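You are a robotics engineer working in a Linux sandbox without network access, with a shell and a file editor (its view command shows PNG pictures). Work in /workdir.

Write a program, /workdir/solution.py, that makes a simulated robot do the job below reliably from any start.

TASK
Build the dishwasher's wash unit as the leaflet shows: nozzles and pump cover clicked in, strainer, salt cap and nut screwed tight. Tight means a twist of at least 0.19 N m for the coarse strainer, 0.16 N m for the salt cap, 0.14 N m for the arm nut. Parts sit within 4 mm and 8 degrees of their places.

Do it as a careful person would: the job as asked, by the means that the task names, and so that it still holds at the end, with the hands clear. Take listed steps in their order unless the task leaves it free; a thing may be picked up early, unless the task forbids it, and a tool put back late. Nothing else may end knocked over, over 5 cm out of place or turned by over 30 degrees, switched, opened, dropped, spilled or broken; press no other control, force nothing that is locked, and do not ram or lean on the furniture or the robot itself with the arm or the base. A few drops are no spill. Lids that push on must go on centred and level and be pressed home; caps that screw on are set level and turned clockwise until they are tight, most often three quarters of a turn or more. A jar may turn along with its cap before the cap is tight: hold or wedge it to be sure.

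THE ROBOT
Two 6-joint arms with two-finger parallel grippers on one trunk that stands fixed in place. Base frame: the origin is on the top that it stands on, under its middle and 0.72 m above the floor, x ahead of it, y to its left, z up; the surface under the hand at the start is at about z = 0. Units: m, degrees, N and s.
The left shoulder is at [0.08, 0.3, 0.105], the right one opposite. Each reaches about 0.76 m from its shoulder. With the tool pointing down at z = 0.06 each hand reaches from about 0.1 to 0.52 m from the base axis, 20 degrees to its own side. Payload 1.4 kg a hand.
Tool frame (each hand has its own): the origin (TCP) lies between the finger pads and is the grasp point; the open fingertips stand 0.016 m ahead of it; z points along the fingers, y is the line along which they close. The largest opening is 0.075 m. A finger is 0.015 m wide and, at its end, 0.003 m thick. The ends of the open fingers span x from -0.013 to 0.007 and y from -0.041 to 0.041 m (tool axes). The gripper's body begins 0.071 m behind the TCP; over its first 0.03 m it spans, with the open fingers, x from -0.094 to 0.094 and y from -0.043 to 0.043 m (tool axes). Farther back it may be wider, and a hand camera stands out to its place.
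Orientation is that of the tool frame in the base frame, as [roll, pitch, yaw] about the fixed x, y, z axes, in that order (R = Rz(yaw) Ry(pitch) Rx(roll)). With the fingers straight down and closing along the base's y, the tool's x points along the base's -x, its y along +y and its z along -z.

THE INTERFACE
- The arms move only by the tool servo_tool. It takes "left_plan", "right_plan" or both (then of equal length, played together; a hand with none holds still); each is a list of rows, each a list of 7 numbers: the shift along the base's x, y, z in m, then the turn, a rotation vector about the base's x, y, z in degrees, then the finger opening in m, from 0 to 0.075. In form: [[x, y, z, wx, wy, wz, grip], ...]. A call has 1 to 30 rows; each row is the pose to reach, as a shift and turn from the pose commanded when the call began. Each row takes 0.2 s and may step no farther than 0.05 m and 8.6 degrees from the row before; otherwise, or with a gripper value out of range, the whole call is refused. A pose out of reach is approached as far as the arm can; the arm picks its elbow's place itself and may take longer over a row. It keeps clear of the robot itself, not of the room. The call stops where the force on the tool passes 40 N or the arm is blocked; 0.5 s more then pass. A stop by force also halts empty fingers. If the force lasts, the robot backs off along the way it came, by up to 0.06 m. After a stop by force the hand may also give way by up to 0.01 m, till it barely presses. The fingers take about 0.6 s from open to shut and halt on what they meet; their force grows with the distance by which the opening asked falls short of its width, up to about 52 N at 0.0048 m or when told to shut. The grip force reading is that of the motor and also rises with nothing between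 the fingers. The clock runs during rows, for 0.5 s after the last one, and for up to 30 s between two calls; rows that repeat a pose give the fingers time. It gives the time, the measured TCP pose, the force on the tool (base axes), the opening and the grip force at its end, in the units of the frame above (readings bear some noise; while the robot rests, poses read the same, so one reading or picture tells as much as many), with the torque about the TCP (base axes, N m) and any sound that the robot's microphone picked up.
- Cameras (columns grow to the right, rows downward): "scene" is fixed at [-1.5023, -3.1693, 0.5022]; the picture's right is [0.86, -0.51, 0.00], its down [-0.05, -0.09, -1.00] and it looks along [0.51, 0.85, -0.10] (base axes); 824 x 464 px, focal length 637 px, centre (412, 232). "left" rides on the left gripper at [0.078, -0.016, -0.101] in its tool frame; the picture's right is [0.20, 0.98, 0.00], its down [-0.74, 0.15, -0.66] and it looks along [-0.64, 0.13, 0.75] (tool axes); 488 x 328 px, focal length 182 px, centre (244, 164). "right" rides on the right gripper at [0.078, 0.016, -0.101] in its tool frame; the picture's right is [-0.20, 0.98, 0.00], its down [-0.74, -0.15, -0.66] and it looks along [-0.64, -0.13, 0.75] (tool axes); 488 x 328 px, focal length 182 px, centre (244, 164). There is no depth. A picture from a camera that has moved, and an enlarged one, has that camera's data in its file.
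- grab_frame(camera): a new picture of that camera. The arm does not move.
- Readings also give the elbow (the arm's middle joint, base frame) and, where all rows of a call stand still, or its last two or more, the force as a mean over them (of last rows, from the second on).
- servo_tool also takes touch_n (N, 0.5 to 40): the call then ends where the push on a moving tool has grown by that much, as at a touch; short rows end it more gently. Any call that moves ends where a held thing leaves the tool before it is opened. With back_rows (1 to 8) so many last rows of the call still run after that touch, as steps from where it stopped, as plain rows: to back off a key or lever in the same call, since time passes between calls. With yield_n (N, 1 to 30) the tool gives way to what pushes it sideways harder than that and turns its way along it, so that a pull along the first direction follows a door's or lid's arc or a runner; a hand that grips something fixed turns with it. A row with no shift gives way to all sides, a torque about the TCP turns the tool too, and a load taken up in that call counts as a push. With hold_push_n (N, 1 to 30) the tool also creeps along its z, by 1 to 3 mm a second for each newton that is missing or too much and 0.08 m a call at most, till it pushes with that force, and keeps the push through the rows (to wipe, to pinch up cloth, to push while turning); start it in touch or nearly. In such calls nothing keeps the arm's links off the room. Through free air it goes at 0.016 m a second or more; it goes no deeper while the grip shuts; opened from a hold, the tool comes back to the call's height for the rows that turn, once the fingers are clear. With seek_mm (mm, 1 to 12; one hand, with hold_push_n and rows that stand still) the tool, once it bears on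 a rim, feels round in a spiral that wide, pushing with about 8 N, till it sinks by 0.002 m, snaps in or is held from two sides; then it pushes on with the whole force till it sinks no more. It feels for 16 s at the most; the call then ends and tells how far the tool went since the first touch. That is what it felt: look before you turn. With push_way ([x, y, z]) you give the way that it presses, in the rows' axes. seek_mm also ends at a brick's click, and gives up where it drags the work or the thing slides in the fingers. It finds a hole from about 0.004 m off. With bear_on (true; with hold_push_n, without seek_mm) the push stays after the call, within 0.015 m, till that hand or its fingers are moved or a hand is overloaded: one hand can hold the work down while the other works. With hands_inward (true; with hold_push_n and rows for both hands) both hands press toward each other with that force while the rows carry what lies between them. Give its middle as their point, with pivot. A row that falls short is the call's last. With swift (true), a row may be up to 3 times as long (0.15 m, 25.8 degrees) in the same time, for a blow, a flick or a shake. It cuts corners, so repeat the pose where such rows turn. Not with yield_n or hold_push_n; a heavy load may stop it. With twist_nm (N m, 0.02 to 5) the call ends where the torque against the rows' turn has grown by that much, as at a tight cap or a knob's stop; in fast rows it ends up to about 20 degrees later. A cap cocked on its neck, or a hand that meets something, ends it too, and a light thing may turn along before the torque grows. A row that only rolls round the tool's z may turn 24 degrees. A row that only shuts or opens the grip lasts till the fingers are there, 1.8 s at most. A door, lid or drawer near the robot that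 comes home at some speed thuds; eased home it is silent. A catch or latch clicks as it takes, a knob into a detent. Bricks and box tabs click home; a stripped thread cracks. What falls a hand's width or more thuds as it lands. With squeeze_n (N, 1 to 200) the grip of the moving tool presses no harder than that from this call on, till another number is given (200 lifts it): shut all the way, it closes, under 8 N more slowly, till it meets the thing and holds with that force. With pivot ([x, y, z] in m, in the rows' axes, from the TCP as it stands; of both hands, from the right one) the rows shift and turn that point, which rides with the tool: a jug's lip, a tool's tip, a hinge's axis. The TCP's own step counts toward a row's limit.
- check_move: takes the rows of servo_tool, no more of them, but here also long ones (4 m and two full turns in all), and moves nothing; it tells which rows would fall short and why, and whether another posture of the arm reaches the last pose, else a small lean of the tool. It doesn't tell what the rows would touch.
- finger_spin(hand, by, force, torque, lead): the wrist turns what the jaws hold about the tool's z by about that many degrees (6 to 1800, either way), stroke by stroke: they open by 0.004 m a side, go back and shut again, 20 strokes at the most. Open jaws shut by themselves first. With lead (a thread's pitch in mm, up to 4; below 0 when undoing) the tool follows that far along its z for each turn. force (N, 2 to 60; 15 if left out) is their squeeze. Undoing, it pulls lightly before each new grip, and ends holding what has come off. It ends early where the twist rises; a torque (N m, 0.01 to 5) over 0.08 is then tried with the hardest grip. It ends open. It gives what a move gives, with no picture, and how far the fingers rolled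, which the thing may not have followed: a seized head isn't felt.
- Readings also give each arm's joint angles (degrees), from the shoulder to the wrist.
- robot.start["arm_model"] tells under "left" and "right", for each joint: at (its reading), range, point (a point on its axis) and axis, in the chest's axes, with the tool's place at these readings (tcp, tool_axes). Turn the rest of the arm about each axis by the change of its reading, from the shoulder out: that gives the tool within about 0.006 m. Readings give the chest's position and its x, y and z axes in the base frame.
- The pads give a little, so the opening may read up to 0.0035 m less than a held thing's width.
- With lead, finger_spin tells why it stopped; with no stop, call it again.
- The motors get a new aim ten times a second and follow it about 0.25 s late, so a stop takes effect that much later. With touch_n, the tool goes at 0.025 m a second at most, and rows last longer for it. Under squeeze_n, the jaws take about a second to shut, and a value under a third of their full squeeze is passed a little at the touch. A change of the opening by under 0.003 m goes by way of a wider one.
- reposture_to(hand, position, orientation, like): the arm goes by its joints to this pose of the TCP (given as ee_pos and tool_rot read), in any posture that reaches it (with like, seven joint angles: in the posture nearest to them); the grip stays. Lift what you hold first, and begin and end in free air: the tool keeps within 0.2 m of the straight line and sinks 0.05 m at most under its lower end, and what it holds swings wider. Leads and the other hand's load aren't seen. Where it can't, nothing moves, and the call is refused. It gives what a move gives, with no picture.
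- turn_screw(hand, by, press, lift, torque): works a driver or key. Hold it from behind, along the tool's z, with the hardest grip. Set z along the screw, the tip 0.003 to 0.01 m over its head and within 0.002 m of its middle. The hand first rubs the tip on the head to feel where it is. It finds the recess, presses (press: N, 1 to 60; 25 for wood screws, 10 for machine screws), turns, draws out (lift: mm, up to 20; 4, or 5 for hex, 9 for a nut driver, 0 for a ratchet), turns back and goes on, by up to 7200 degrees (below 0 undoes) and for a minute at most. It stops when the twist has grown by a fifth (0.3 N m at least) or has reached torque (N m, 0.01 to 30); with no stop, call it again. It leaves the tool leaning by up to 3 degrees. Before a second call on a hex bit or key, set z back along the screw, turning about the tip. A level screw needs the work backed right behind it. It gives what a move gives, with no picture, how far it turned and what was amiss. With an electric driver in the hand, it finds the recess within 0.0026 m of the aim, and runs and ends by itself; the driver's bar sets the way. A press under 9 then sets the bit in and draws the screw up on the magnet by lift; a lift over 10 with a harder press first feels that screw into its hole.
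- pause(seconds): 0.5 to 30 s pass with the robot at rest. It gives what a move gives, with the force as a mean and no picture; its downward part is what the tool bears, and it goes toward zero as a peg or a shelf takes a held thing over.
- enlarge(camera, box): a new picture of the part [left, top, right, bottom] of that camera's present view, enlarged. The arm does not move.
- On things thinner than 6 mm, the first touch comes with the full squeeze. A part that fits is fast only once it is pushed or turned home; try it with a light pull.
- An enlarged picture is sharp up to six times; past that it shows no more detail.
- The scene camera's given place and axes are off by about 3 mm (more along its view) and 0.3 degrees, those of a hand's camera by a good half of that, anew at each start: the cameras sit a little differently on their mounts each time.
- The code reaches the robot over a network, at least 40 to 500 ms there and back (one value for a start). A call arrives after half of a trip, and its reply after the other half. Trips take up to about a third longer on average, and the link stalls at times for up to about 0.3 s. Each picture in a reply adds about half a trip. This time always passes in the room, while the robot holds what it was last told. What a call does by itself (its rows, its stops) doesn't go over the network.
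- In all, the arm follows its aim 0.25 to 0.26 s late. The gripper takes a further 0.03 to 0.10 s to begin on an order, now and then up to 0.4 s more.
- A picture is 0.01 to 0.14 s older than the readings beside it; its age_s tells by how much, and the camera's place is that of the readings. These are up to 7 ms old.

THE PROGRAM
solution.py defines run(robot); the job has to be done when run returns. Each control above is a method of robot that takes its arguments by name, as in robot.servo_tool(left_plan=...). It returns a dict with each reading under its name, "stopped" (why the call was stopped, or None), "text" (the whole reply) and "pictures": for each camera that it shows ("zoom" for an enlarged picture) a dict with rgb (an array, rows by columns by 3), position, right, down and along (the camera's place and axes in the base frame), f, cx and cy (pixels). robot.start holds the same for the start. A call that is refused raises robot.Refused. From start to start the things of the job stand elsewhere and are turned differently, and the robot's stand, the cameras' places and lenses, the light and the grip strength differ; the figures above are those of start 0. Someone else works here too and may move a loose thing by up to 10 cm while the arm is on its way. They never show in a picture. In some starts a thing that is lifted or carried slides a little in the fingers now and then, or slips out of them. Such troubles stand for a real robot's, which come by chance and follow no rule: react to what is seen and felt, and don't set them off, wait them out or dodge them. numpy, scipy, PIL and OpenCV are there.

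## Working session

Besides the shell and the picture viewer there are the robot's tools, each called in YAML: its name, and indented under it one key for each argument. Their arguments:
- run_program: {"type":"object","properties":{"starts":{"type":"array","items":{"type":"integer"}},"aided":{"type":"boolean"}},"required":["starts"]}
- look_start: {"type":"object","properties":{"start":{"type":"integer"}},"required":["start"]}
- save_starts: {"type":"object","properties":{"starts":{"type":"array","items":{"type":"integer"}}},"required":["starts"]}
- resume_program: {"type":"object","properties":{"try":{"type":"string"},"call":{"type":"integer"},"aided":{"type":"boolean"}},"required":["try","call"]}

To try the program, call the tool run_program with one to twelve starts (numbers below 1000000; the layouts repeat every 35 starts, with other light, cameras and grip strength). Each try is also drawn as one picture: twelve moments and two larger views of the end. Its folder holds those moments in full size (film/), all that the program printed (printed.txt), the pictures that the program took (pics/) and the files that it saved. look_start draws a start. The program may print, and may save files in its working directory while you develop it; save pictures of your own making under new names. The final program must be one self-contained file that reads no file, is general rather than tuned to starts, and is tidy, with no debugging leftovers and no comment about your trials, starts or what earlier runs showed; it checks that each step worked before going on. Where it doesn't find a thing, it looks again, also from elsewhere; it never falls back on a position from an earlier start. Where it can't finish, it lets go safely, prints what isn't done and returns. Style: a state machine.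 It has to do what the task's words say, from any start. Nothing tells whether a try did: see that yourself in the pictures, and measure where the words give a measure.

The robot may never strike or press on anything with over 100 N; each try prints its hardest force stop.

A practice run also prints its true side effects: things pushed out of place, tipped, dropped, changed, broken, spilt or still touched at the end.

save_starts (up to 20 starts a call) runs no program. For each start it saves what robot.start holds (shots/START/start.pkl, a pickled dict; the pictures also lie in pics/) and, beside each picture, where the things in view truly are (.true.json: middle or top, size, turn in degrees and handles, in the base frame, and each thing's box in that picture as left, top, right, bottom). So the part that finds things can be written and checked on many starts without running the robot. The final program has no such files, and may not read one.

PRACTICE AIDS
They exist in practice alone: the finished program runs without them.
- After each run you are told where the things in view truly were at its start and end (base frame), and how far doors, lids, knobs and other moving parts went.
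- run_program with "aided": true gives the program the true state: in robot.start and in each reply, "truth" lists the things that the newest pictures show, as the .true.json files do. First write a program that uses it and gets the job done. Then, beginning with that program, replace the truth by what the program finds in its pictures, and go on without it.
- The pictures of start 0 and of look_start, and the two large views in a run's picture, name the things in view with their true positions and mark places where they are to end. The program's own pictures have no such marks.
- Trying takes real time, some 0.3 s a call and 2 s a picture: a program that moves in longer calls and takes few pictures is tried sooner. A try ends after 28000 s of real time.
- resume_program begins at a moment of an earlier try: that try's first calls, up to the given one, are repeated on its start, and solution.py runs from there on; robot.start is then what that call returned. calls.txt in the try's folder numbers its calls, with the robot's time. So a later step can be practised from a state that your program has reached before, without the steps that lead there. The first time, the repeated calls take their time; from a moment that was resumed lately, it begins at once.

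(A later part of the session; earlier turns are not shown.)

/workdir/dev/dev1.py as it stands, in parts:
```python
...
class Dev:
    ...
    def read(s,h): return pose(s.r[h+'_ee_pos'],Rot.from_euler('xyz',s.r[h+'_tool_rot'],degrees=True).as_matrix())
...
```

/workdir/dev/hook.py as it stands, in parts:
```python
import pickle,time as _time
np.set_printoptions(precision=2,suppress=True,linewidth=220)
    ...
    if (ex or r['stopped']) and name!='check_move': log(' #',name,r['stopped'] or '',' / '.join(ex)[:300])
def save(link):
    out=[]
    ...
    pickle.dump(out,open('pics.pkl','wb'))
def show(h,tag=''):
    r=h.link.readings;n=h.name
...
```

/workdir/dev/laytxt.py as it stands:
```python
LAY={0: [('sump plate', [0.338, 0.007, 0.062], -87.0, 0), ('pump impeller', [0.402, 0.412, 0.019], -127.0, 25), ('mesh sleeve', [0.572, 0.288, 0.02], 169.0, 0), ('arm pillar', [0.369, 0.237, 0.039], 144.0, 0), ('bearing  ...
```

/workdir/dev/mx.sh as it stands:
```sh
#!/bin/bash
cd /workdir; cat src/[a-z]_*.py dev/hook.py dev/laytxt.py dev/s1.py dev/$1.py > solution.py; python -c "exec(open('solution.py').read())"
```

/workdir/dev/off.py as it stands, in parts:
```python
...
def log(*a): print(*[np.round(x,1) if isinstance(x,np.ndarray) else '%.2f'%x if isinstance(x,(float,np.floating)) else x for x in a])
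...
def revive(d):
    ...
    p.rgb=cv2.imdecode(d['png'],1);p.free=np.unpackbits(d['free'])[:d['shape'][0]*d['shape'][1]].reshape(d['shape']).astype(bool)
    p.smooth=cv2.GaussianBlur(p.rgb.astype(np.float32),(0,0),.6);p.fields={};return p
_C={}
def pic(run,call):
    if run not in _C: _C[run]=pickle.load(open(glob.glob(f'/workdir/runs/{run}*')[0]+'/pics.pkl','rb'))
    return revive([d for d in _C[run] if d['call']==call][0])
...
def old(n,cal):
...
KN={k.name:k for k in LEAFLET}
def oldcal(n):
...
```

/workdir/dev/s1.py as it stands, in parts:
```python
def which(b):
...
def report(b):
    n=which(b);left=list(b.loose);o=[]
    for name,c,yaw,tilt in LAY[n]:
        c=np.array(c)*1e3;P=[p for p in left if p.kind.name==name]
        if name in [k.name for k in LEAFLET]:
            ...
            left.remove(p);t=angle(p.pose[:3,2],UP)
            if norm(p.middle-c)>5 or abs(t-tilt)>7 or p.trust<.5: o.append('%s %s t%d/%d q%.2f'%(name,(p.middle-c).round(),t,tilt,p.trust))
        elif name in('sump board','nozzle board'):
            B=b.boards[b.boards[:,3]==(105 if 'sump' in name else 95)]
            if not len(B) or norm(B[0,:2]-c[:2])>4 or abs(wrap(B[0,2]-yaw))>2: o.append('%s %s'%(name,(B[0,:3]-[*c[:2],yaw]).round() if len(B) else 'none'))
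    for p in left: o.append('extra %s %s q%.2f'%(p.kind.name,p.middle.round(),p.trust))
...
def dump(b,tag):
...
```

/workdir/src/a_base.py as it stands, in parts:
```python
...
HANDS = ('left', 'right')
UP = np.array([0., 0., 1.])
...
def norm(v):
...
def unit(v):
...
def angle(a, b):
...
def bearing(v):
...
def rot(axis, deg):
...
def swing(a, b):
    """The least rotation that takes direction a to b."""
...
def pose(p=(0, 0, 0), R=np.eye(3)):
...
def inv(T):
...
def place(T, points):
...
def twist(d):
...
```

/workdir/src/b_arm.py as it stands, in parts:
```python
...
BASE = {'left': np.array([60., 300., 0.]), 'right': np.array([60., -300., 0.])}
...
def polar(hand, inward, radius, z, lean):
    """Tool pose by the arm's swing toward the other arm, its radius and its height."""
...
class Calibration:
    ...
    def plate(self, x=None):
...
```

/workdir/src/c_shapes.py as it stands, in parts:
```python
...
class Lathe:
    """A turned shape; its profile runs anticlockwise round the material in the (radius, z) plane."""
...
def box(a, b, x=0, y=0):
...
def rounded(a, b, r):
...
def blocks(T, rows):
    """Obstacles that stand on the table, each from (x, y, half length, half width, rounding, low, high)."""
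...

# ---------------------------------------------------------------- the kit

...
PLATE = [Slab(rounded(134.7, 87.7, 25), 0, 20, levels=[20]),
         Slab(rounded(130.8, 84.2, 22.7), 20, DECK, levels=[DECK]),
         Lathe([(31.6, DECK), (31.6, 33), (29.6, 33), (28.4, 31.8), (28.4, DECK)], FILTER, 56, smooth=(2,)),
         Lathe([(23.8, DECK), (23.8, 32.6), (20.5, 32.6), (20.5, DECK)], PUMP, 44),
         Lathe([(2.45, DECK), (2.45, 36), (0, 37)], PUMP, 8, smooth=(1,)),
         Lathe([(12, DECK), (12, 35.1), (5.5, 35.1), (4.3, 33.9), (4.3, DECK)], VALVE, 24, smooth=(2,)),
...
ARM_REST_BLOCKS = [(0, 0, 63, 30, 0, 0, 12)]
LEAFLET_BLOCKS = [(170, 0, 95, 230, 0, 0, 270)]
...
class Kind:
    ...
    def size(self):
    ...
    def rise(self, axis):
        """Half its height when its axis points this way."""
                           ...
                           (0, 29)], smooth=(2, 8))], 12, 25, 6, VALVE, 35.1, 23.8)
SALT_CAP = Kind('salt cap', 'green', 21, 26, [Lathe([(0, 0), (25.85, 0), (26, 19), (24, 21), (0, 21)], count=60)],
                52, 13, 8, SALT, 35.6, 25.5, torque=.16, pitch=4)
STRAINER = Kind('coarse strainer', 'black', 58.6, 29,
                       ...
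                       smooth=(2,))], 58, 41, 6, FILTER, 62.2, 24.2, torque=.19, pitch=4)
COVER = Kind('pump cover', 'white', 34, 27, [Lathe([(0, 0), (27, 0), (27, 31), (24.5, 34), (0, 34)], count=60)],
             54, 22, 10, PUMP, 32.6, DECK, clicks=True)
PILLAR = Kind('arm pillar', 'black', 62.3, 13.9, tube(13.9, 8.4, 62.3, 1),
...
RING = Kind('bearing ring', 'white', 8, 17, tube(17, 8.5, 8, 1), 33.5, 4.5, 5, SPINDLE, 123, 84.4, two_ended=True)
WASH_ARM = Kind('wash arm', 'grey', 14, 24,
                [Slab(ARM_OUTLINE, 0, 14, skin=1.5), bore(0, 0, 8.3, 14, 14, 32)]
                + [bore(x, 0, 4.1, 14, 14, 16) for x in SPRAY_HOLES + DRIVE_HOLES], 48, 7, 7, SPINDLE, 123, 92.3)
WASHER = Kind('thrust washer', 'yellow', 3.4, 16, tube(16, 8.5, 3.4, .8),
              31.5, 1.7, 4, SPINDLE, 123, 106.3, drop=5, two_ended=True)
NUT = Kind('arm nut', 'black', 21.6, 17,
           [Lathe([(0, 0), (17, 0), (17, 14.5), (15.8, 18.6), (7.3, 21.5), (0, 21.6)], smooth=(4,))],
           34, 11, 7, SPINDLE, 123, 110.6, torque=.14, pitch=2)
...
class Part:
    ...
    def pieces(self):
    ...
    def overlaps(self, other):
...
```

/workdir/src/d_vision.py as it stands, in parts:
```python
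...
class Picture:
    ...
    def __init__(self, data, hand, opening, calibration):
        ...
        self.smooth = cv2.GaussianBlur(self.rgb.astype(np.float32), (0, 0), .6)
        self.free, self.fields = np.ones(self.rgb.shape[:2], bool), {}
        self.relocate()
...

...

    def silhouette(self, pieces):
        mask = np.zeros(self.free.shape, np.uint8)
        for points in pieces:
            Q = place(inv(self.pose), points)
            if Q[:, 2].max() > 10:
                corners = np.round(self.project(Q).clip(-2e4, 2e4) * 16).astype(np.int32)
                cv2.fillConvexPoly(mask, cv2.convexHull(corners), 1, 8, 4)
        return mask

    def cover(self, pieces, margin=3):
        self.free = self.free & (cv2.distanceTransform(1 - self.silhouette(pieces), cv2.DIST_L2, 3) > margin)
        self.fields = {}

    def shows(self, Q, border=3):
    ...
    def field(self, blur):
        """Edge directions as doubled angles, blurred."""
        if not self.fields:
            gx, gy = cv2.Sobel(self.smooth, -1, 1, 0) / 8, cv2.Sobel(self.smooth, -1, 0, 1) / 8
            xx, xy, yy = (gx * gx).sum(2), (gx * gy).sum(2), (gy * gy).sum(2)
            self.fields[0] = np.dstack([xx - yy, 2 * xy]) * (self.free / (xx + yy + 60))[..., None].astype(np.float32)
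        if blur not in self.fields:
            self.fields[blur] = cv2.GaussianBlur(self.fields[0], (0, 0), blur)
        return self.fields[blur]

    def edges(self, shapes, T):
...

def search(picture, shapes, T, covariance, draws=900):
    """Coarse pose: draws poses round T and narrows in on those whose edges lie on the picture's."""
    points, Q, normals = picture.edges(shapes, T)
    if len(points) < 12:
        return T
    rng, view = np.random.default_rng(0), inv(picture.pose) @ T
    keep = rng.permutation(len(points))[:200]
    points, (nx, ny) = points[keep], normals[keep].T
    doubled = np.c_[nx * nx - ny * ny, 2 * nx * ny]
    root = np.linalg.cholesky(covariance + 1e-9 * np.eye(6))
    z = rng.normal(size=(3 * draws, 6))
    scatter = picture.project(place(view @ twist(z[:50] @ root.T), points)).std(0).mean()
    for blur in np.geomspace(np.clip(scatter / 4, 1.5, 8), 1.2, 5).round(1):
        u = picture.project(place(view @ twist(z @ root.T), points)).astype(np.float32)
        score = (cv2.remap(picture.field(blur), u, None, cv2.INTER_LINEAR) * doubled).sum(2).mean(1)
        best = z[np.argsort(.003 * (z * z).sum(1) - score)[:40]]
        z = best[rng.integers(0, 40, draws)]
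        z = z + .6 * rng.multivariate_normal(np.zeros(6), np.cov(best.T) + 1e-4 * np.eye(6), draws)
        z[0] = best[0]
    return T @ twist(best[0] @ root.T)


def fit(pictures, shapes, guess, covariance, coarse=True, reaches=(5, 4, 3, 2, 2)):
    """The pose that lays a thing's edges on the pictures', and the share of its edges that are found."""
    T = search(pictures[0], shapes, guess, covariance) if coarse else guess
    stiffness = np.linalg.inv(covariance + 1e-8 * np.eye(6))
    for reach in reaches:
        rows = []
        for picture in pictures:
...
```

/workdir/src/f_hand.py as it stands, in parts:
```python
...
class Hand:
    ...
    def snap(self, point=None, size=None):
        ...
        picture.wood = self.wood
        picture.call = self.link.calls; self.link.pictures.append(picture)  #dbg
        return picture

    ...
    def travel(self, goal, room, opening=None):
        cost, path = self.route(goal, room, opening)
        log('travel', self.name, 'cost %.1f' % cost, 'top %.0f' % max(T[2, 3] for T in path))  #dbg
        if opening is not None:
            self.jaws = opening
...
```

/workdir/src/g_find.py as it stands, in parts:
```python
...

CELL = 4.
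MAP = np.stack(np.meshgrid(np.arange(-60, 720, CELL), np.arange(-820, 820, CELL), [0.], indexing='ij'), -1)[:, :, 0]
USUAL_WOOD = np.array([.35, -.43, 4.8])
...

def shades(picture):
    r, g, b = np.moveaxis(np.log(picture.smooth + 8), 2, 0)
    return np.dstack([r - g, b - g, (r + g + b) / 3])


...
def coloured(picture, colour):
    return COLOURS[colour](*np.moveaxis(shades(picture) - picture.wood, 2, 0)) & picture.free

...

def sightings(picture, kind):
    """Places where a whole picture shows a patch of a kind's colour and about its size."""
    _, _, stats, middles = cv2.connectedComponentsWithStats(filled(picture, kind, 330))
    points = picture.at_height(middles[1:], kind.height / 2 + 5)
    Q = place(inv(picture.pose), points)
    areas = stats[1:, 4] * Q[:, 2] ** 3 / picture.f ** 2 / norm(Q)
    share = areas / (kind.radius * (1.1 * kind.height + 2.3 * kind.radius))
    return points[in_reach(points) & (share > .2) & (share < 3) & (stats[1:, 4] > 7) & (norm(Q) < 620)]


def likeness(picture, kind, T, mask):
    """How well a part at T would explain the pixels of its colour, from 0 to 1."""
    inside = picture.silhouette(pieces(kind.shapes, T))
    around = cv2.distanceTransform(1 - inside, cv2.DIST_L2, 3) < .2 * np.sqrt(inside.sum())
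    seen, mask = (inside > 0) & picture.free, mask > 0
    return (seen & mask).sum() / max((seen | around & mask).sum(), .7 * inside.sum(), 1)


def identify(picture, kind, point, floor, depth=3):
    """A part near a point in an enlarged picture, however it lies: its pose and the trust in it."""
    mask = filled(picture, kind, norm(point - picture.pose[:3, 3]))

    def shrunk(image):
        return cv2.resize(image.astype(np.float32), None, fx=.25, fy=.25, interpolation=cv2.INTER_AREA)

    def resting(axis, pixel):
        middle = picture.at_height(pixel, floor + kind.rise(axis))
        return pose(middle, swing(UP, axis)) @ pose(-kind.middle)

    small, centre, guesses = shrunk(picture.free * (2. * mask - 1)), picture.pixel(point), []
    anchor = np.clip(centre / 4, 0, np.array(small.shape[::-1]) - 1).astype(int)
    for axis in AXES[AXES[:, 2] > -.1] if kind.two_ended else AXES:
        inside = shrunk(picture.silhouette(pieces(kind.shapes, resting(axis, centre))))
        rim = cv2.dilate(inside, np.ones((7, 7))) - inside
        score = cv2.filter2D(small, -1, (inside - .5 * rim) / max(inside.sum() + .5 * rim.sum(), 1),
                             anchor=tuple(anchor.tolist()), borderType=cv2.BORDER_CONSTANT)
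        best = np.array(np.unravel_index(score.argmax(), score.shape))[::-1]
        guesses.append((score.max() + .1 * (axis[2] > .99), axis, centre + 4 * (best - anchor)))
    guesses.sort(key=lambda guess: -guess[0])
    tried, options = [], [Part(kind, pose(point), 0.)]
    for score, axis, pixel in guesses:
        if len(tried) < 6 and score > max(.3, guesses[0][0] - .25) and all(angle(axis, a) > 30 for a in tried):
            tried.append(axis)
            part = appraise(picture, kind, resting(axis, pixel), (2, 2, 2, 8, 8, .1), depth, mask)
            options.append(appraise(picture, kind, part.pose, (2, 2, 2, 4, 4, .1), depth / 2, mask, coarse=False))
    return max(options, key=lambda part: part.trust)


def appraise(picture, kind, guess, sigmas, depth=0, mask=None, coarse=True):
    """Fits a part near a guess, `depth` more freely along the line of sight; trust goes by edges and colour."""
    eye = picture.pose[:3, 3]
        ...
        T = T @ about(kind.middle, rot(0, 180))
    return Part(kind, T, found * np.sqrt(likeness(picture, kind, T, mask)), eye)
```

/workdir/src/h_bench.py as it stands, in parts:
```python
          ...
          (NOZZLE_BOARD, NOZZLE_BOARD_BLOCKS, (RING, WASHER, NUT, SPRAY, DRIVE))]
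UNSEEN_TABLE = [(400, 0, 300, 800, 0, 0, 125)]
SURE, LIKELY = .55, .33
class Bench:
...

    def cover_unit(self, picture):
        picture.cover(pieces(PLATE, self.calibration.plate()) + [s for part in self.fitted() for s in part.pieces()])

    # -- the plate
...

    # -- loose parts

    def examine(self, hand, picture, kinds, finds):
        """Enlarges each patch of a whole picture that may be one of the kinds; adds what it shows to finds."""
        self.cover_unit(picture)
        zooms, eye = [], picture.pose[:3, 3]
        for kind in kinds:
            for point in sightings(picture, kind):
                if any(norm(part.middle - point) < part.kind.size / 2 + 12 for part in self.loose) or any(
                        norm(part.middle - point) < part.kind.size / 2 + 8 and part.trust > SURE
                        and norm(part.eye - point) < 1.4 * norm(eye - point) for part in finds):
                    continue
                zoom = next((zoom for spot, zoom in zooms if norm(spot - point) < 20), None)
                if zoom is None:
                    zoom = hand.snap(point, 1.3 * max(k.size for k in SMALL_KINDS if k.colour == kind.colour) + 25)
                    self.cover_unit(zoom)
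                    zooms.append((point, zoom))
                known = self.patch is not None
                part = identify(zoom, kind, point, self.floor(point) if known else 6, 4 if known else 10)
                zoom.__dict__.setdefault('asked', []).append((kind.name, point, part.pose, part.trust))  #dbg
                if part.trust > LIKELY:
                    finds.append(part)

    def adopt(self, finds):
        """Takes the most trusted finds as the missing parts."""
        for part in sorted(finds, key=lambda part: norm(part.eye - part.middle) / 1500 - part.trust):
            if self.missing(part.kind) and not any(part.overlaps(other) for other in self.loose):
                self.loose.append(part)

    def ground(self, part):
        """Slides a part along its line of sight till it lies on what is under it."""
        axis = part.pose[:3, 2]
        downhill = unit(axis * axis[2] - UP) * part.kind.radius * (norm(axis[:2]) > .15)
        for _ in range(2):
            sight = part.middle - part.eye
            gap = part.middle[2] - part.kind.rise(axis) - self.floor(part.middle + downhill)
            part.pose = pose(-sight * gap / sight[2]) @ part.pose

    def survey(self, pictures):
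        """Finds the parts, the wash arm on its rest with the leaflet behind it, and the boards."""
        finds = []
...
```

View /workdir/pics/a.png

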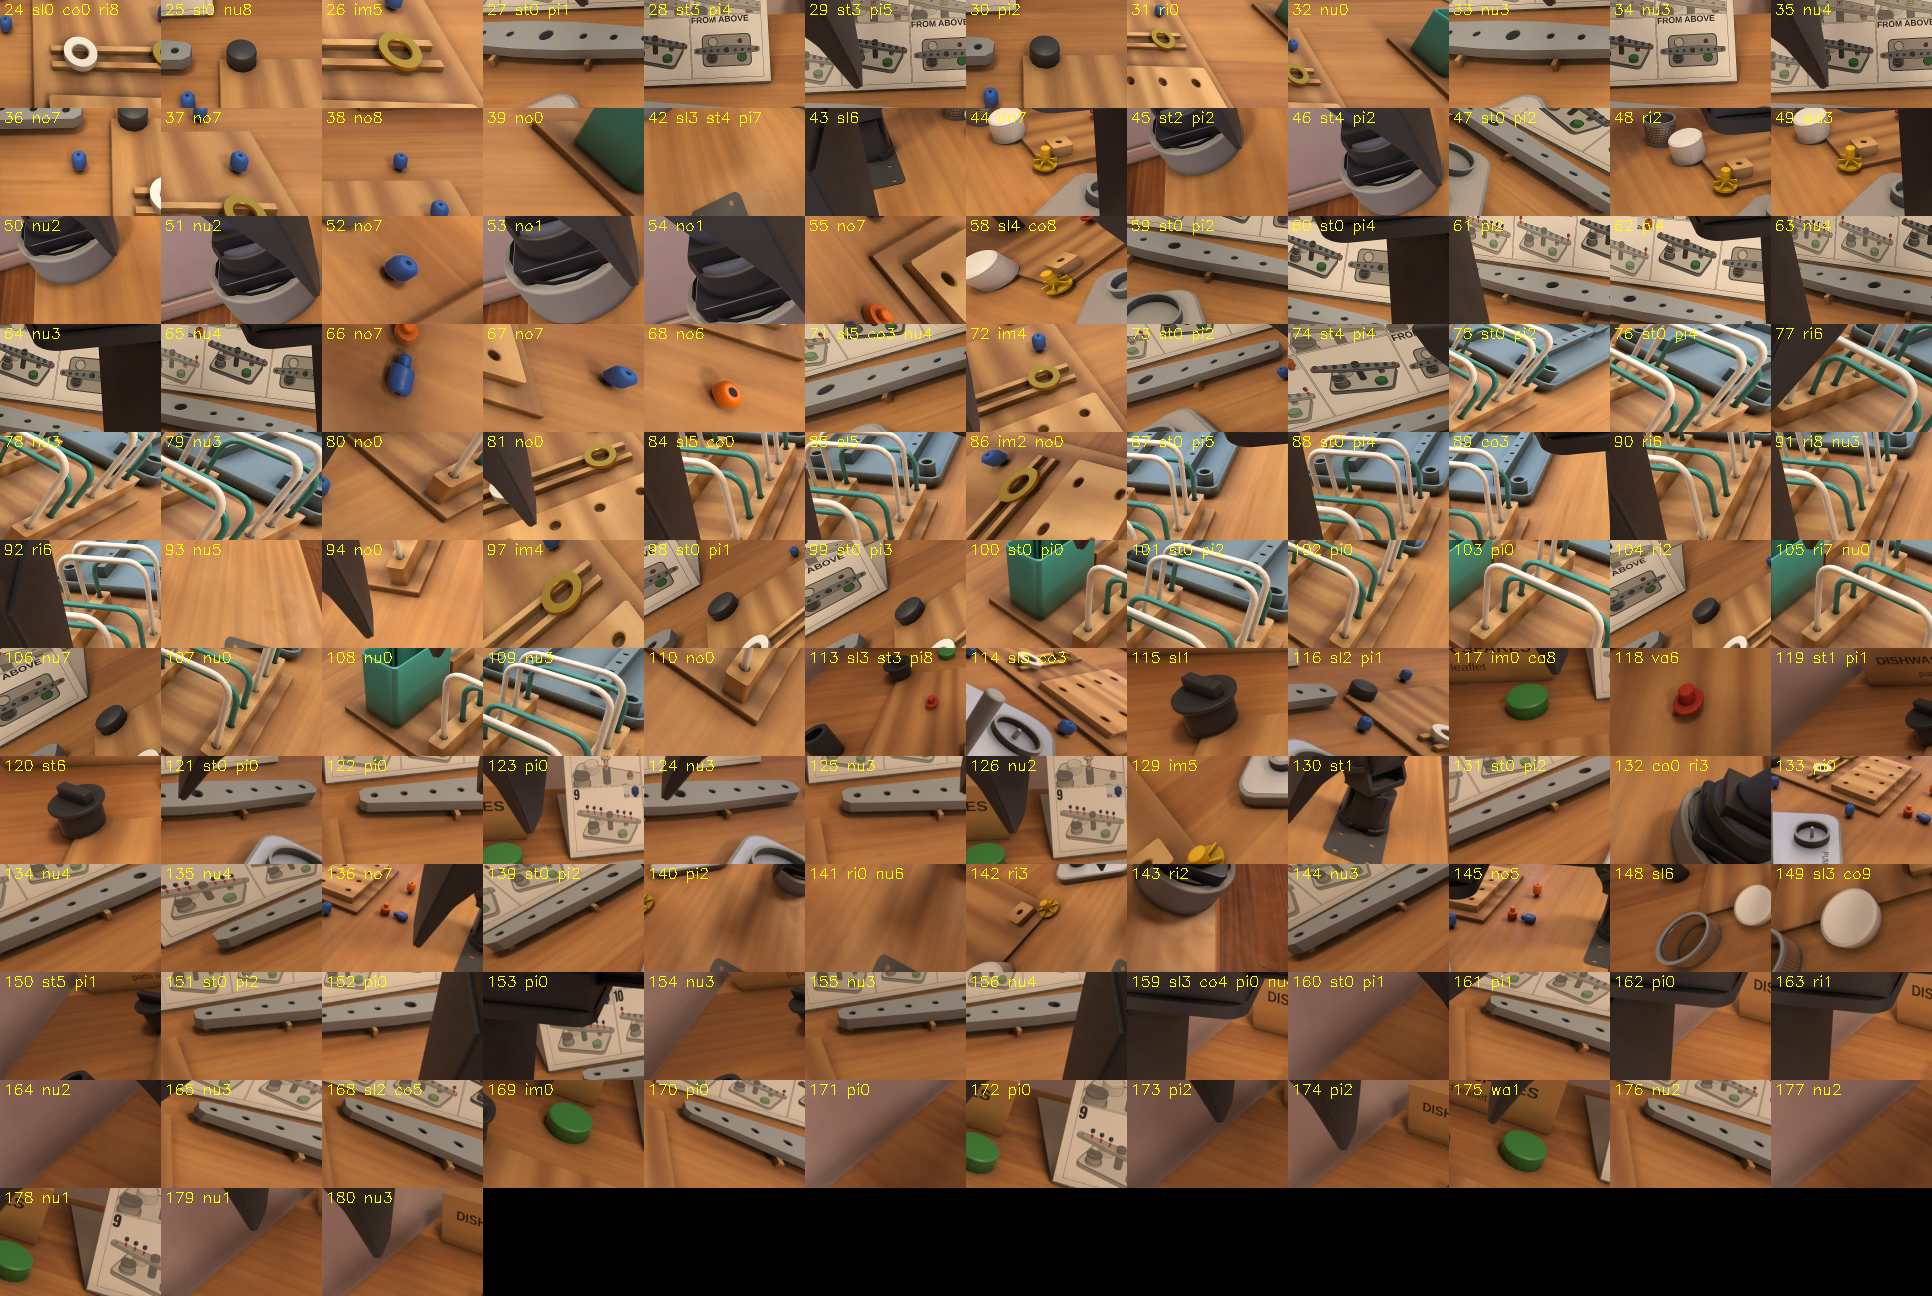

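```bash
cd /workdir && python - <<'E'
s=open('src/g_find.py').read()
s=s.replace('''def shades(picture):
    r, g, b = np.moveaxis(np.log(picture.smooth + 8), 2, 0)
    return np.dstack([r - g, b - g, (r + g + b) / 3])
''','''def shades(picture):
    return cv2.transform(np.log(picture.smooth + 8), np.array([[1, -1, 0], [0, -1, 1], [1 / 3] * 3]))
''')
s=s.replace("np.moveaxis(shades(picture) - picture.wood, 2, 0)","cv2.split(shades(picture) - np.float32(picture.wood))")
a=s.index('def sightings');b=s.index('def likeness')
s=s[:a]+'''def sightings(picture, kind):
    """Places where a whole picture shows a patch of a kind's colour and about its size."""
    _, _, stats, middles = cv2.connectedComponentsWithStats(filled(picture, kind, 330))
    points = picture.at_height(middles[1:], kind.height / 2 + (14 if kind in (RING, WASHER) else 4))
    Q = place(inv(picture.pose), points)
    areas = stats[1:, 4] * Q[:, 2] ** 3 / picture.f ** 2 / norm(Q)
    share = areas / (kind.radius * (1.3 * kind.height + 2 * kind.radius))
    keep = in_reach(points) & (share > .15) & (share < 3.5) & (stats[1:, 4] > 5) & (norm(Q) < FAR)
    return points[keep], np.exp(-np.log(share[keep]) ** 2)


def candidates(pictures, kind):
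    """Places where several pictures agree on a sighting, the best first, each with its share of the votes."""
    seen = [sightings(picture, kind) for picture in pictures]
    points = np.vstack([spots for spots, _ in seen])
    votes, voters = np.zeros(len(points)), np.full(len(points), 1.)
    for picture, (spots, weights) in zip(pictures, seen):
        eye = picture.pose[:3, 3]
        distance = norm(points - eye)
        weight = picture.shows(place(inv(picture.pose), points)) * (distance < FAR) * 300 / distance
        miss = norm(np.cross((points - eye)[:, None], unit(spots - eye))) / (8 + .12 * kind.size)
        votes += weight * (weights * np.exp(-miss ** 2 / 2)).max(1, initial=0)
        voters += weight
    chosen = []
    for k in np.argsort(-votes / voters):
        if votes[k] / voters[k] > .08 and all(norm(points[k] - point) > kind.size * .8 for point, _ in chosen):
            chosen.append((points[k], votes[k] / voters[k]))
    return chosen


'''+s[b:]
s=s.replace("CELL = 4.\n","CELL, FAR = 4., 560.\n")
open('src/g_find.py','w').write(s)
s=open('src/c_shapes.py').read()
s=s.replace('''# ---------------------------------------------------------------- the kit''','''def prisms(rows):
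    """Obstacles as convex pieces."""
    return [place(pose([x, y, 0], rot(2, yaw)), [(*c, z) for c in rounded(a + r, b + r, r) for z in (low, high)])
            for x, y, yaw, a, b, r, low, high in rows]


# ---------------------------------------------------------------- the kit''')
s=s.replace("[Lathe([(0, 0), (25.85, 0), (26, 19), (24, 21), (0, 21)], count=60)],\n                52,","\n                [Lathe([(0, 17), (22.5, 17), (22.5, 0), (25.85, 0), (26, 19), (24, 21), (0, 21)], count=60, smooth=(1,))],\n                52,").replace("21, 26, \n","21, 26,\n")
s=s.replace("[Lathe([(0, 0), (27, 0), (27, 31), (24.5, 34), (0, 34)], count=60)],\n","\n             [Lathe([(0, 30), (24.2, 30), (24.2, 0), (27, 0), (27, 31), (24.5, 34), (0, 34)], count=60, smooth=(1,))],\n").replace("34, 27, \n","34, 27,\n")
s=s.replace("[Lathe([(0, 0), (17, 0), (17, 14.5), (15.8, 18.6), (7.3, 21.5), (0, 21.6)], smooth=(4,))]","[Lathe([(0, 14), (8.3, 14), (8.3, 0), (17, 0), (17, 14.5), (15.8, 18.6), (7.3, 21.5), (0, 21.6)],\n                  smooth=(1, 6))]")
open('src/c_shapes.py','w').write(s)
E
cat > dev/t.py <<'E'
exec(open('dev/off.py').read());import time
cv2.setNumThreads(1)
t0=time.time()
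for n in range(int(sys.argv[1]),35,2):
    cal=oldcal(n);ps=old(n,cal);tr={t[0]:t for t in LAY[n]};o=[]
    t=tr['wash arm'];A=pose([t[1][0]*1e3,t[1][1]*1e3,12],rot(2,t[2]))
    for p in ps: p.cover(pieces(PLATE,cal.plate())+pieces(WASH_ARM.shapes,A)+prisms(blocks(np.eye(4),ROBOT_BLOCKS)))
    for k in SMALL_KINDS:
        C=candidates(ps,k);T=[np.array(t[1])*1e3 for t in LAY[n] if t[0]==k.name]
        same=[np.array(t[1])*1e3 for t in LAY[n] if t[0] in KN and (KN[t[0]].colour==k.colour)]
        hit=[any(norm(p-c)<k.size/2+8 for c in T) for p,_ in C];oth=[any(norm(p-c)<35 for c in same) for p,_ in C]
        miss=[c.round() for c in T if not any(norm(p-c)<k.size/2+8 for p,_ in C)]
        last=max([i for i,h in enumerate(hit) if h][:len(T)],default=0);bad=sum(not x for x in oth[:last])
        if miss or bad or (any(hit) and C[last][1]<.2): o.append('%s bad%d %.2f%s'%(k.name.split()[1] if 'noz' not in k.name else k.name[:5],bad,C[last][1] if C else 0,' MISS%s'%miss if miss else ''))
    print('%2d'%n,' | '.join(o),flush=True)
print(time.time()-t0)
E
export OMP_NUM_THREADS=1 OPENBLAS_NUM_THREADS=1; python dev/t.py 0 > /tmp/o0 2>&1 & python dev/t.py 1 > /tmp/o1 2>&1; wait; cat /tmp/o0 /tmp/o1 | sort -n | cut -c1-220
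```

```text
 0 sleeve bad2 0.45 | ring bad2 0.30
 1 sleeve bad2 0.53 | strainer bad1 0.43 | drive bad1 0.32
 2 sleeve bad1 0.49 | strainer bad1 0.33 | cover bad1 0.57 | pillar bad1 0.37 | ring bad2 0.29 | nut bad1 0.44
 3 sleeve bad1 0.51
 4 sleeve bad1 0.65 | cover bad2 0.42 | pillar bad1 0.69 | spray bad0 0.17
 5 sleeve bad2 0.56
 6 sleeve bad2 0.37 | pillar bad1 0.50
 7 sleeve bad1 0.49 | ring bad2 0.39
 8 sleeve bad2 0.52
 9 sleeve bad0 0.60 MISS[array([525., 190.,  24.])]
10 sleeve bad5 0.21
11 sleeve bad2 0.67 | pillar bad2 0.56
12 sleeve bad2 0.40
13 sleeve bad2 0.57
14 impeller bad0 0.38 MISS[array([149., 287.,  14.])] | strainer bad1 0.56 | cover bad1 0.38
15 sleeve bad2 0.67 | nut bad1 0.37
16 sleeve bad2 0.54
17 sleeve bad2 0.63 | impeller bad0 0.30 MISS[array([147., 305.,  14.])] | drive bad0 0.17
18 sleeve bad1 0.58
19 sleeve bad2 0.61 | pillar bad1 0.45
20 sleeve bad2 0.58
21 pillar bad1 0.72 | nut bad1 0.41
22 sleeve bad2 0.48
23 sleeve bad2 0.32
24 pillar bad1 0.63
24.056925535202026
25 sleeve bad1 0.59
26 sleeve bad1 0.58
26.01538062095642
27 sleeve bad2 0.62
28 sleeve bad2 0.44
29 
30 sleeve bad2 0.61
31 sleeve bad2 0.52
32 sleeve bad2 0.53 | pillar bad0 0.57 MISS[array([522., 101.,  14.])]
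33 sleeve bad2 0.48
34 ring bad2 0.42
```

```bash
cd /workdir && cat > dev/t2.py <<'E'
exec(open('dev/off.py').read());import time,cProfile,pstats
cv2.setNumThreads(1)
p=pic('032_start16',36);a=p.asked[0];q=pic('032_start16',120);b=q.asked[0]
pr=cProfile.Profile();pr.enable()
for P,x in((p,a),(q,b)):
    t=time.time();r=identify(P,KN[x[0]],x[1],6,10);print(time.time()-t,r.trust,len(P.scores))
pr.disable();pstats.Stats(pr).sort_stats('tottime').print_stats(12)
E
export OMP_NUM_THREADS=1 OPENBLAS_NUM_THREADS=1; sed -i "s#glob.glob(f'/workdir/runs/{run}\*')\[0\]#sorted(glob.glob(f'/workdir/runs/{run}*'))[0]#" dev/off.py; python dev/t2.py | cut -c1-150 | grep -v '^$'
```

```text
1.7335851192474365 0.7401649801895068 24
2.035780906677246 0.6666208226176863 24
         227929 function calls (227927 primitive calls) in 3.768 seconds
   Ordered by: internal time
   List reduced from 245 to 12 due to restriction <12>
   ncalls  tottime  percall  cumtime  percall filename:lineno(function)
     1116    0.542    0.000    0.542    0.000 /workdir/src/d_vision.py:32(project)
     1894    0.521    0.000    0.533    0.000 /workdir/src/a_base.py:74(place)
      164    0.497    0.003    0.497    0.003 {filter2D}
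     6252    0.419    0.000    0.419    0.000 {method 'reduce' of 'numpy.ufunc' objects}
      420    0.275    0.001    0.275    0.001 {remap}
       12    0.144    0.012    1.908    0.159 /workdir/src/d_vision.py:115(search)
      156    0.102    0.001    0.138    0.001 /workdir/src/c_shapes.py:30(hides)
       48    0.066    0.001    0.066    0.001 {distanceTransform}
     3648    0.064    0.000    0.064    0.000 {method 'astype' of 'numpy.ndarray' objects}
      156    0.062    0.000    0.166    0.001 /workdir/src/c_shapes.py:14(edges)
       21    0.051    0.002    0.051    0.002 {GaussianBlur}
```

```bash
cd /workdir && python - <<'E'
s=open('src/d_vision.py').read()
a=s.index('def search');b=s.index('def fit(')
s=s[:a]+'''def search(picture, shapes, T, covariance, draws=900):
    """Coarse pose: draws poses round T and narrows in on those whose edges lie on the picture's."""
    points, Q, normals = picture.edges(shapes, T)
    if len(points) < 12:
        return T
    rng = np.random.default_rng(0)
    keep = rng.permutation(len(points))[:200]
    points, (nx, ny) = np.float32(np.c_[points[keep], np.ones(len(keep))].T), normals[keep].T
    doubled = np.float32(np.c_[nx * nx - ny * ny, 2 * nx * ny]).ravel() / len(keep)
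    lens = np.c_[picture.f * np.eye(3, 2), [*picture.centre, 1]] @ (inv(picture.pose) @ T)[:3]
    root = np.linalg.cholesky(covariance + 1e-9 * np.eye(6))

    def pixels(z):
        x, y, depth = np.float32(lens @ twist(z @ root.T)).swapaxes(0, 1).copy() @ points
        return x / depth.clip(1), y / depth.clip(1)

    z = rng.normal(size=(3 * draws, 6))
    scatter = np.std(pixels(z[:50]), axis=1).mean()
    for blur in np.geomspace(np.clip(scatter / 4, 1.5, 8), 1.2, 5).round(1):
        score = cv2.remap(picture.field(blur), *pixels(z), cv2.INTER_LINEAR).reshape(len(z), -1) @ doubled
        best = z[np.argsort(.003 * (z * z).sum(1) - score)[:40]]
        z = best[rng.integers(0, 40, draws)]
        z = z + .6 * rng.multivariate_normal(np.zeros(6), np.cov(best.T) + 1e-4 * np.eye(6), draws)
        z[0] = best[0]
    return T @ twist(best[0] @ root.T)


'''+s[b:]
s=s.replace('''        if blur not in self.fields:
            self.fields[blur] = cv2.GaussianBlur(self.fields[0], (0, 0), blur)
        return self.fields[blur]
''','''        return cv2.GaussianBlur(self.directions, (0, 0), blur)
''').replace("if not self.fields:","if self.directions is None:").replace("self.fields[0] = np.dstack([xx - yy, 2 * xy]) * (self.free / (xx + yy + 60))[..., None].astype(np.float32)","self.directions = np.dstack([xx - yy, 2 * xy]) * np.float32(self.free / (xx + yy + 60))[..., None]")
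s=s.replace("self.free, self.fields = np.ones(self.rgb.shape[:2], bool), {}","self.free, self.directions = np.ones(self.rgb.shape[:2], bool), None").replace("        self.fields = {}\n","        self.directions = None\n")
s=s.replace('''    def silhouette(self, pieces):
        mask = np.zeros(self.free.shape, np.uint8)
        for points in pieces:
            Q = place(inv(self.pose), points)
            if Q[:, 2].max() > 10:
                corners = np.round(self.project(Q).clip(-2e4, 2e4) * 16).astype(np.int32)
                cv2.fillConvexPoly(mask, cv2.convexHull(corners), 1, 8, 4)
        return mask
''','''    def silhouette(self, pieces, canvas=None, corner=0, scale=1):
        """The pixels that convex pieces fill; on a canvas of its own, from a corner on and scaled."""
        mask, view = np.zeros(canvas or self.free.shape, np.uint8), inv(self.pose)
        for points in pieces:
            Q = place(view, points)
            if Q[:, 2].max() > 10:
                corners = np.round(((self.project(Q) - corner) * scale).clip(-2e4, 2e4) * 16).astype(np.int32)
                cv2.fillConvexPoly(mask, cv2.convexHull(corners), 1, 8, 4)
        return mask
''')
open('src/d_vision.py','w').write(s)

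s=open('src/g_find.py').read()
s=s[:s.index('def likeness')]+'''def likeness(picture, kind, T, mask):
    """How well a part at T would explain the pixels of its colour, from 0 to 1."""
    height, width = mask.shape
    whole = picture.silhouette(pieces(kind.shapes, T), (height + 300, width + 300), -150)
    inside = whole[150:-150, 150:-150]
    around = cv2.distanceTransform(1 - inside, cv2.DIST_L2, 3) < .2 * np.sqrt(whole.sum())
    seen, mask = (inside > 0) & picture.free, mask > 0
    return (seen & mask).sum() / max((seen | around & mask).sum(), .7 * whole.sum(), 1)


def usual(kind, T):
    """Parts mostly stand the right way up, and flat ones hardly on their edge."""
    rising = abs(T[2, 2]) if kind.two_ended else T[2, 2]
    return 1 if rising > .8 else .6 if abs(rising) < .6 and kind.height < kind.radius else .88


def identify(picture, kind, point, floor, depth=3):
    """The part near a point in an enlarged picture, however it lies."""
    distance = norm(point - picture.pose[:3, 3])
    mask = filled(picture, kind, distance)

    def resting(axis, pixel):
        middle = picture.at_height(pixel, floor + kind.rise(axis))
        return pose(middle, swing(UP, axis)) @ pose(-kind.middle)

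    centre, solids, guesses = picture.pixel(point), pieces(kind.shapes, np.eye(4)), []
    spans = picture.pixel(point + kind.size * picture.pose[:3, :2].T) - centre
    scale = 24 / norm(spans).max()
    shift = np.c_[scale * np.eye(2), 40 - scale * centre]
    small = cv2.warpAffine(cv2.blur(np.float32(picture.free * (2. * mask - 1)), (3, 3)), shift, (81, 81))
    for axis in AXES[AXES[:, 2] > -.1] if kind.two_ended else AXES:
        T = resting(axis, centre)
        inside = np.float32(picture.silhouette([place(T, s) for s in solids], (43, 43), centre - 21 / scale, scale))
        rim = .5 * (cv2.dilate(inside, np.ones((5, 5))) - inside)
        scores = cv2.matchTemplate(small, (inside - rim) / max(inside.sum() + rim.sum(), 1), cv2.TM_CCORR)
        _, score, _, best = cv2.minMaxLoc(scores)
        guesses.append((score + .1 * (axis[2] > .99), axis, centre + (np.array(best) - 19) / scale))
    guesses.sort(key=lambda guess: -guess[0])
    tried, options = [], [Part(kind, pose(point), 0.)]
    for score, axis, pixel in guesses:
        if len(tried) < 5 and score > max(.3, guesses[0][0] - .2) and all(angle(axis, a) > 30 for a in tried):
            tried.append(axis)
            part = appraise(picture, kind, resting(axis, pixel), (2, 2, 2, 8, 8, .1), depth, mask)
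            options.append(appraise(picture, kind, part.pose, (2, 2, 2, 4, 4, .1), depth / 2, mask, coarse=False))
    return max(options, key=lambda part: part.trust)


'''+s[s.index('def appraise'):]
s=s.replace("found * np.sqrt(likeness(picture, kind, T, mask)), eye)","found * np.sqrt(likeness(picture, kind, T, mask)) * usual(kind, T), eye)")
open('src/g_find.py','w').write(s)

s=open('src/h_bench.py').read()
s=s[:s.index('    # -- loose parts')]+'''    # -- loose parts

    def inspect(self, hand, point, kinds, depth):
        """Enlarges a spot; the part of these kinds that it most likely shows."""
        zoom = hand.snap(point, 1.3 * max(kind.size for kind in kinds) + 25)
        self.cover_known(zoom)
        floor = self.floor(point) if self.patch is not None else 6
        finds = [identify(zoom, kind, point, floor, depth) for kind in kinds]
        zoom.asked = [(part.kind.name, point, part.pose, part.trust) for part in finds]  #dbg
        return max(finds, key=lambda part: part.trust)

    def best_views(self, pictures, point):
        """The pictures that show a point, the nearest and clearest first."""
        def remoteness(picture):
            Q = place(inv(picture.pose), point + np.array([(*corner, 0) for corner in box(20, 20)]))
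            return norm(Q).mean() * (3 - 2 * picture.shows(Q).mean()) / unit(picture.pose[:3, 3] - point)[2] ** .3
        return sorted(pictures, key=remoteness)

    def gather(self, pictures, kinds, depth=4):
        """Inspects the likeliest places in the pictures till no part of the kinds is missing."""
        tried = []
        for least in SURE, SURE, SURE, SURE, LIKELY, LIKELY:
            tried = [(kind, point, trust) for kind, point, trust in tried if trust < least]
            visits = []
            for picture in pictures:
                self.cover_known(picture)
            for kind in filter(self.missing, kinds):
                options = []
                for point, votes in candidates(pictures, kind):
                    trusts = [trust for k, spot, trust in tried if k is kind and norm(spot - point) < kind.size * .8]
                    worth = votes * np.prod([min(1.5 * trust, .7) for trust in trusts])
                    options.append((worth, self.best_views(pictures, point)[len(trusts) % len(pictures)], kind, point))
                visits += sorted(options, key=lambda option: -option[0])[:self.missing(kind)]
            for _, picture, kind, point in sorted(visits, key=lambda visit: -pictures.index(visit[1])):
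                if self.missing(kind) and not any(part.overlaps(Part(kind, pose(point - kind.middle))) for part in self.loose):
                    hand = self.hands[HANDS.index(picture.hand)]
                    if norm((picture.tool - hand.tool)[:3, 3]) > 10:
                        self.go(hand, picture.tool, FULL_OPENING)
                    hand.wood = picture.wood
                    alike = [k for k in SMALL_KINDS if k.colour == kind.colour and self.missing(k)]
                    part = self.inspect(hand, point, alike, depth)
                    log('inspect', kind.name, point, part.kind.name, part.trust, part.middle, angle(part.pose[:3, 2], UP))  #dbg
                    if part.trust > least and not any(part.overlaps(other) for other in self.loose):
                        self.loose.append(part)
                    else:
                        tried.append((kind, point, part.trust))

    def ground(self, part):
        """Slides a part along its line of sight till it lies on what is under it."""
        axis = part.pose[:3, 2]
        downhill = unit(axis * axis[2] - UP) * part.kind.radius * (norm(axis[:2]) > .15)
        for _ in range(2):
            sight = part.middle - part.eye
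            gap = part.middle[2] - part.kind.rise(axis) - self.floor(part.middle + downhill)
            part.pose = pose(-sight * gap / sight[2]) @ part.pose

    def survey(self, pictures):
        """Finds the wash arm on its rest with the leaflet behind it, the other parts and the boards."""
        for hand in self.hands[::-1]:
            pictures += [self.view_from(hand, polar(hand.name, *view)) for view in VIEWS[hand.name][::-1]]
        for picture in pictures:
            picture.relocate()
            self.cover_known(picture)
        T, found = find_wash_arm(pictures)
        log('arm', found, T[:3, 3], bearing(T[:, 0]))  #dbg
        if found > .6:
            self.loose.append(Part(WASH_ARM, T, found))
            self.boards = blocks(pose(T[:3, 3] * [1, 1, 0], T[:3, :3]), ARM_REST_BLOCKS)
            self.backdrop = blocks(pose(T[:3, 3] * [1, 1, 0]), LEAFLET_BLOCKS)
        self.gather(pictures, SMALL_KINDS, 10)
        for shapes, rows, kinds in BOARDS:
            near = [part.middle for part in self.loose if part.kind in kinds]
            T, found = find_board(pictures, shapes, np.median(near, 0)) if near else (None, 0)
            log('board', found, T[:3, 3], bearing(T[:, 0]))  #dbg
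            if found > .4:
                self.boards = np.vstack([self.boards, blocks(pose(T[:3, 3] * [1, 1, 0], T[:3, :3]), rows)])
        for part in self.loose:
            if part.kind is not WASH_ARM:
                self.ground(part)
        self.widen_patch()


'''
s=s.replace('''    def cover_unit(self, picture):
        picture.cover(pieces(PLATE, self.calibration.plate()) + [s for part in self.fitted() for s in part.pieces()])
''','''    def cover_known(self, picture):
        solids = [solid for part in self.fitted() + self.loose for solid in part.pieces()]
        picture.cover(solids + pieces(PLATE, self.calibration.plate()) + prisms(blocks(np.eye(4), ROBOT_FEET)))
''')
s=s.replace("UNSEEN_TABLE =","ROBOT_FEET = [(0, 0, 0, 0, 56, 0, 85)] + [(x, y, *row) for x, y, _ in BASE.values()\n                                          for row in ((38, 102, 0, 0, 10), (0, 0, 40, 0, 120))]\nUNSEEN_TABLE =")
open('src/h_bench.py','w').write(s)

s=open('dev/hook.py').read()
a=s.index('def save');b=s.index('def show')
s=s[:a]+'''def pack(p):
    d={k:v for k,v in p.__dict__.items() if k not in('smooth','directions','calibration','rgb','free') and not k.startswith('_')}
    d['drawn']=[u.astype(np.float32) for u in d.get('drawn',[])[-3:]]
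    d['png']=cv2.imencode('.png',p.rgb)[1];d['free']=np.packbits(p.free);d['shape']=p.free.shape;return d
def keep(link,p):
    p.call=link.calls;link.pictures.append(p)
    for i,q in enumerate(link.pictures[:-4]):
        if not isinstance(q,dict) and _sys.getrefcount(q)<=5: link.pictures[i]=pack(q)
def save(link): pickle.dump([p if isinstance(p,dict) else pack(p) for p in link.pictures],open('pics.pkl','wb'))
'''+s[b:]
s=s.replace("import pickle,time as _time","import pickle,time as _time,sys as _sys")
open('dev/hook.py','w').write(s)
s=open('src/f_hand.py').read()
s=s.replace("picture.call = self.link.calls; self.link.pictures.append(picture)  #dbg","keep(self.link, picture)  #dbg")
s=s.replace("""        log('travel', self.name, 'cost %.1f' % cost, 'top %.0f' % max(T[2, 3] for T in path))  #dbg\n""","""        if cost > 6: log('travel', self.name, 'cost %.1f' % cost, 'top %.0f' % max(T[2, 3] for T in path))  #dbg\n""")
open('src/f_hand.py','w').write(s)
s=open('dev/off.py').read().replace("p.fields={}","p.directions=None");open('dev/off.py','w').write(s)
s=open('dev/s1.py').read()
s=s.replace("n=which(b);left=list(b.loose);o=[]","n=which(b);left=list(b.loose);o=[];t=LAY[n][0];M=b.calibration.plate()@inv(pose([t[1][0]*1e3,t[1][1]*1e3,0],rot(2,t[2])));M=pose(b.calibration.plate()[:3,3]-np.array([*t[1][:2],0])*1e3)")
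s=s.replace("c=np.array(c)*1e3;P=","c=place(M,np.array(c)*1e3);P=").replace("norm(p.middle-c)>5 ","norm(p.middle-c)>7 ").replace("c[:2])>4","c[:2])>6")
open('dev/s1.py','w').write(s)
E
export OMP_NUM_THREADS=1 OPENBLAS_NUM_THREADS=1; python dev/t2.py | cut -c1-150 | grep -v '^$' | head -12; python - <<'E'
import sys
class A: pass
L=[A(),A()]
for i,q in enumerate(L[:-1]): print(sys.getrefcount(q))
E
```

```text
0.850592851638794 0.7405014312939411 22
1.0380170345306396 0.6737813954008594 22
         184718 function calls (184716 primitive calls) in 1.888 seconds
   Ordered by: internal time
   List reduced from 247 to 12 due to restriction <12>
   ncalls  tottime  percall  cumtime  percall filename:lineno(function)
      350    0.239    0.001    0.239    0.001 {remap}
      164    0.149    0.001    0.149    0.001 {matchTemplate}
     5252    0.133    0.000    0.133    0.000 {method 'reduce' of 'numpy.ufunc' objects}
       50    0.127    0.003    0.127    0.003 {GaussianBlur}
      130    0.088    0.001    0.120    0.001 /workdir/src/c_shapes.py:30(hides)
       60    0.087    0.001    0.148    0.002 /workdir/src/d_vision.py:126(pixels)
5
```

```bash
cd /workdir && dev/mx.sh s2
```

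```text
(no output)
```

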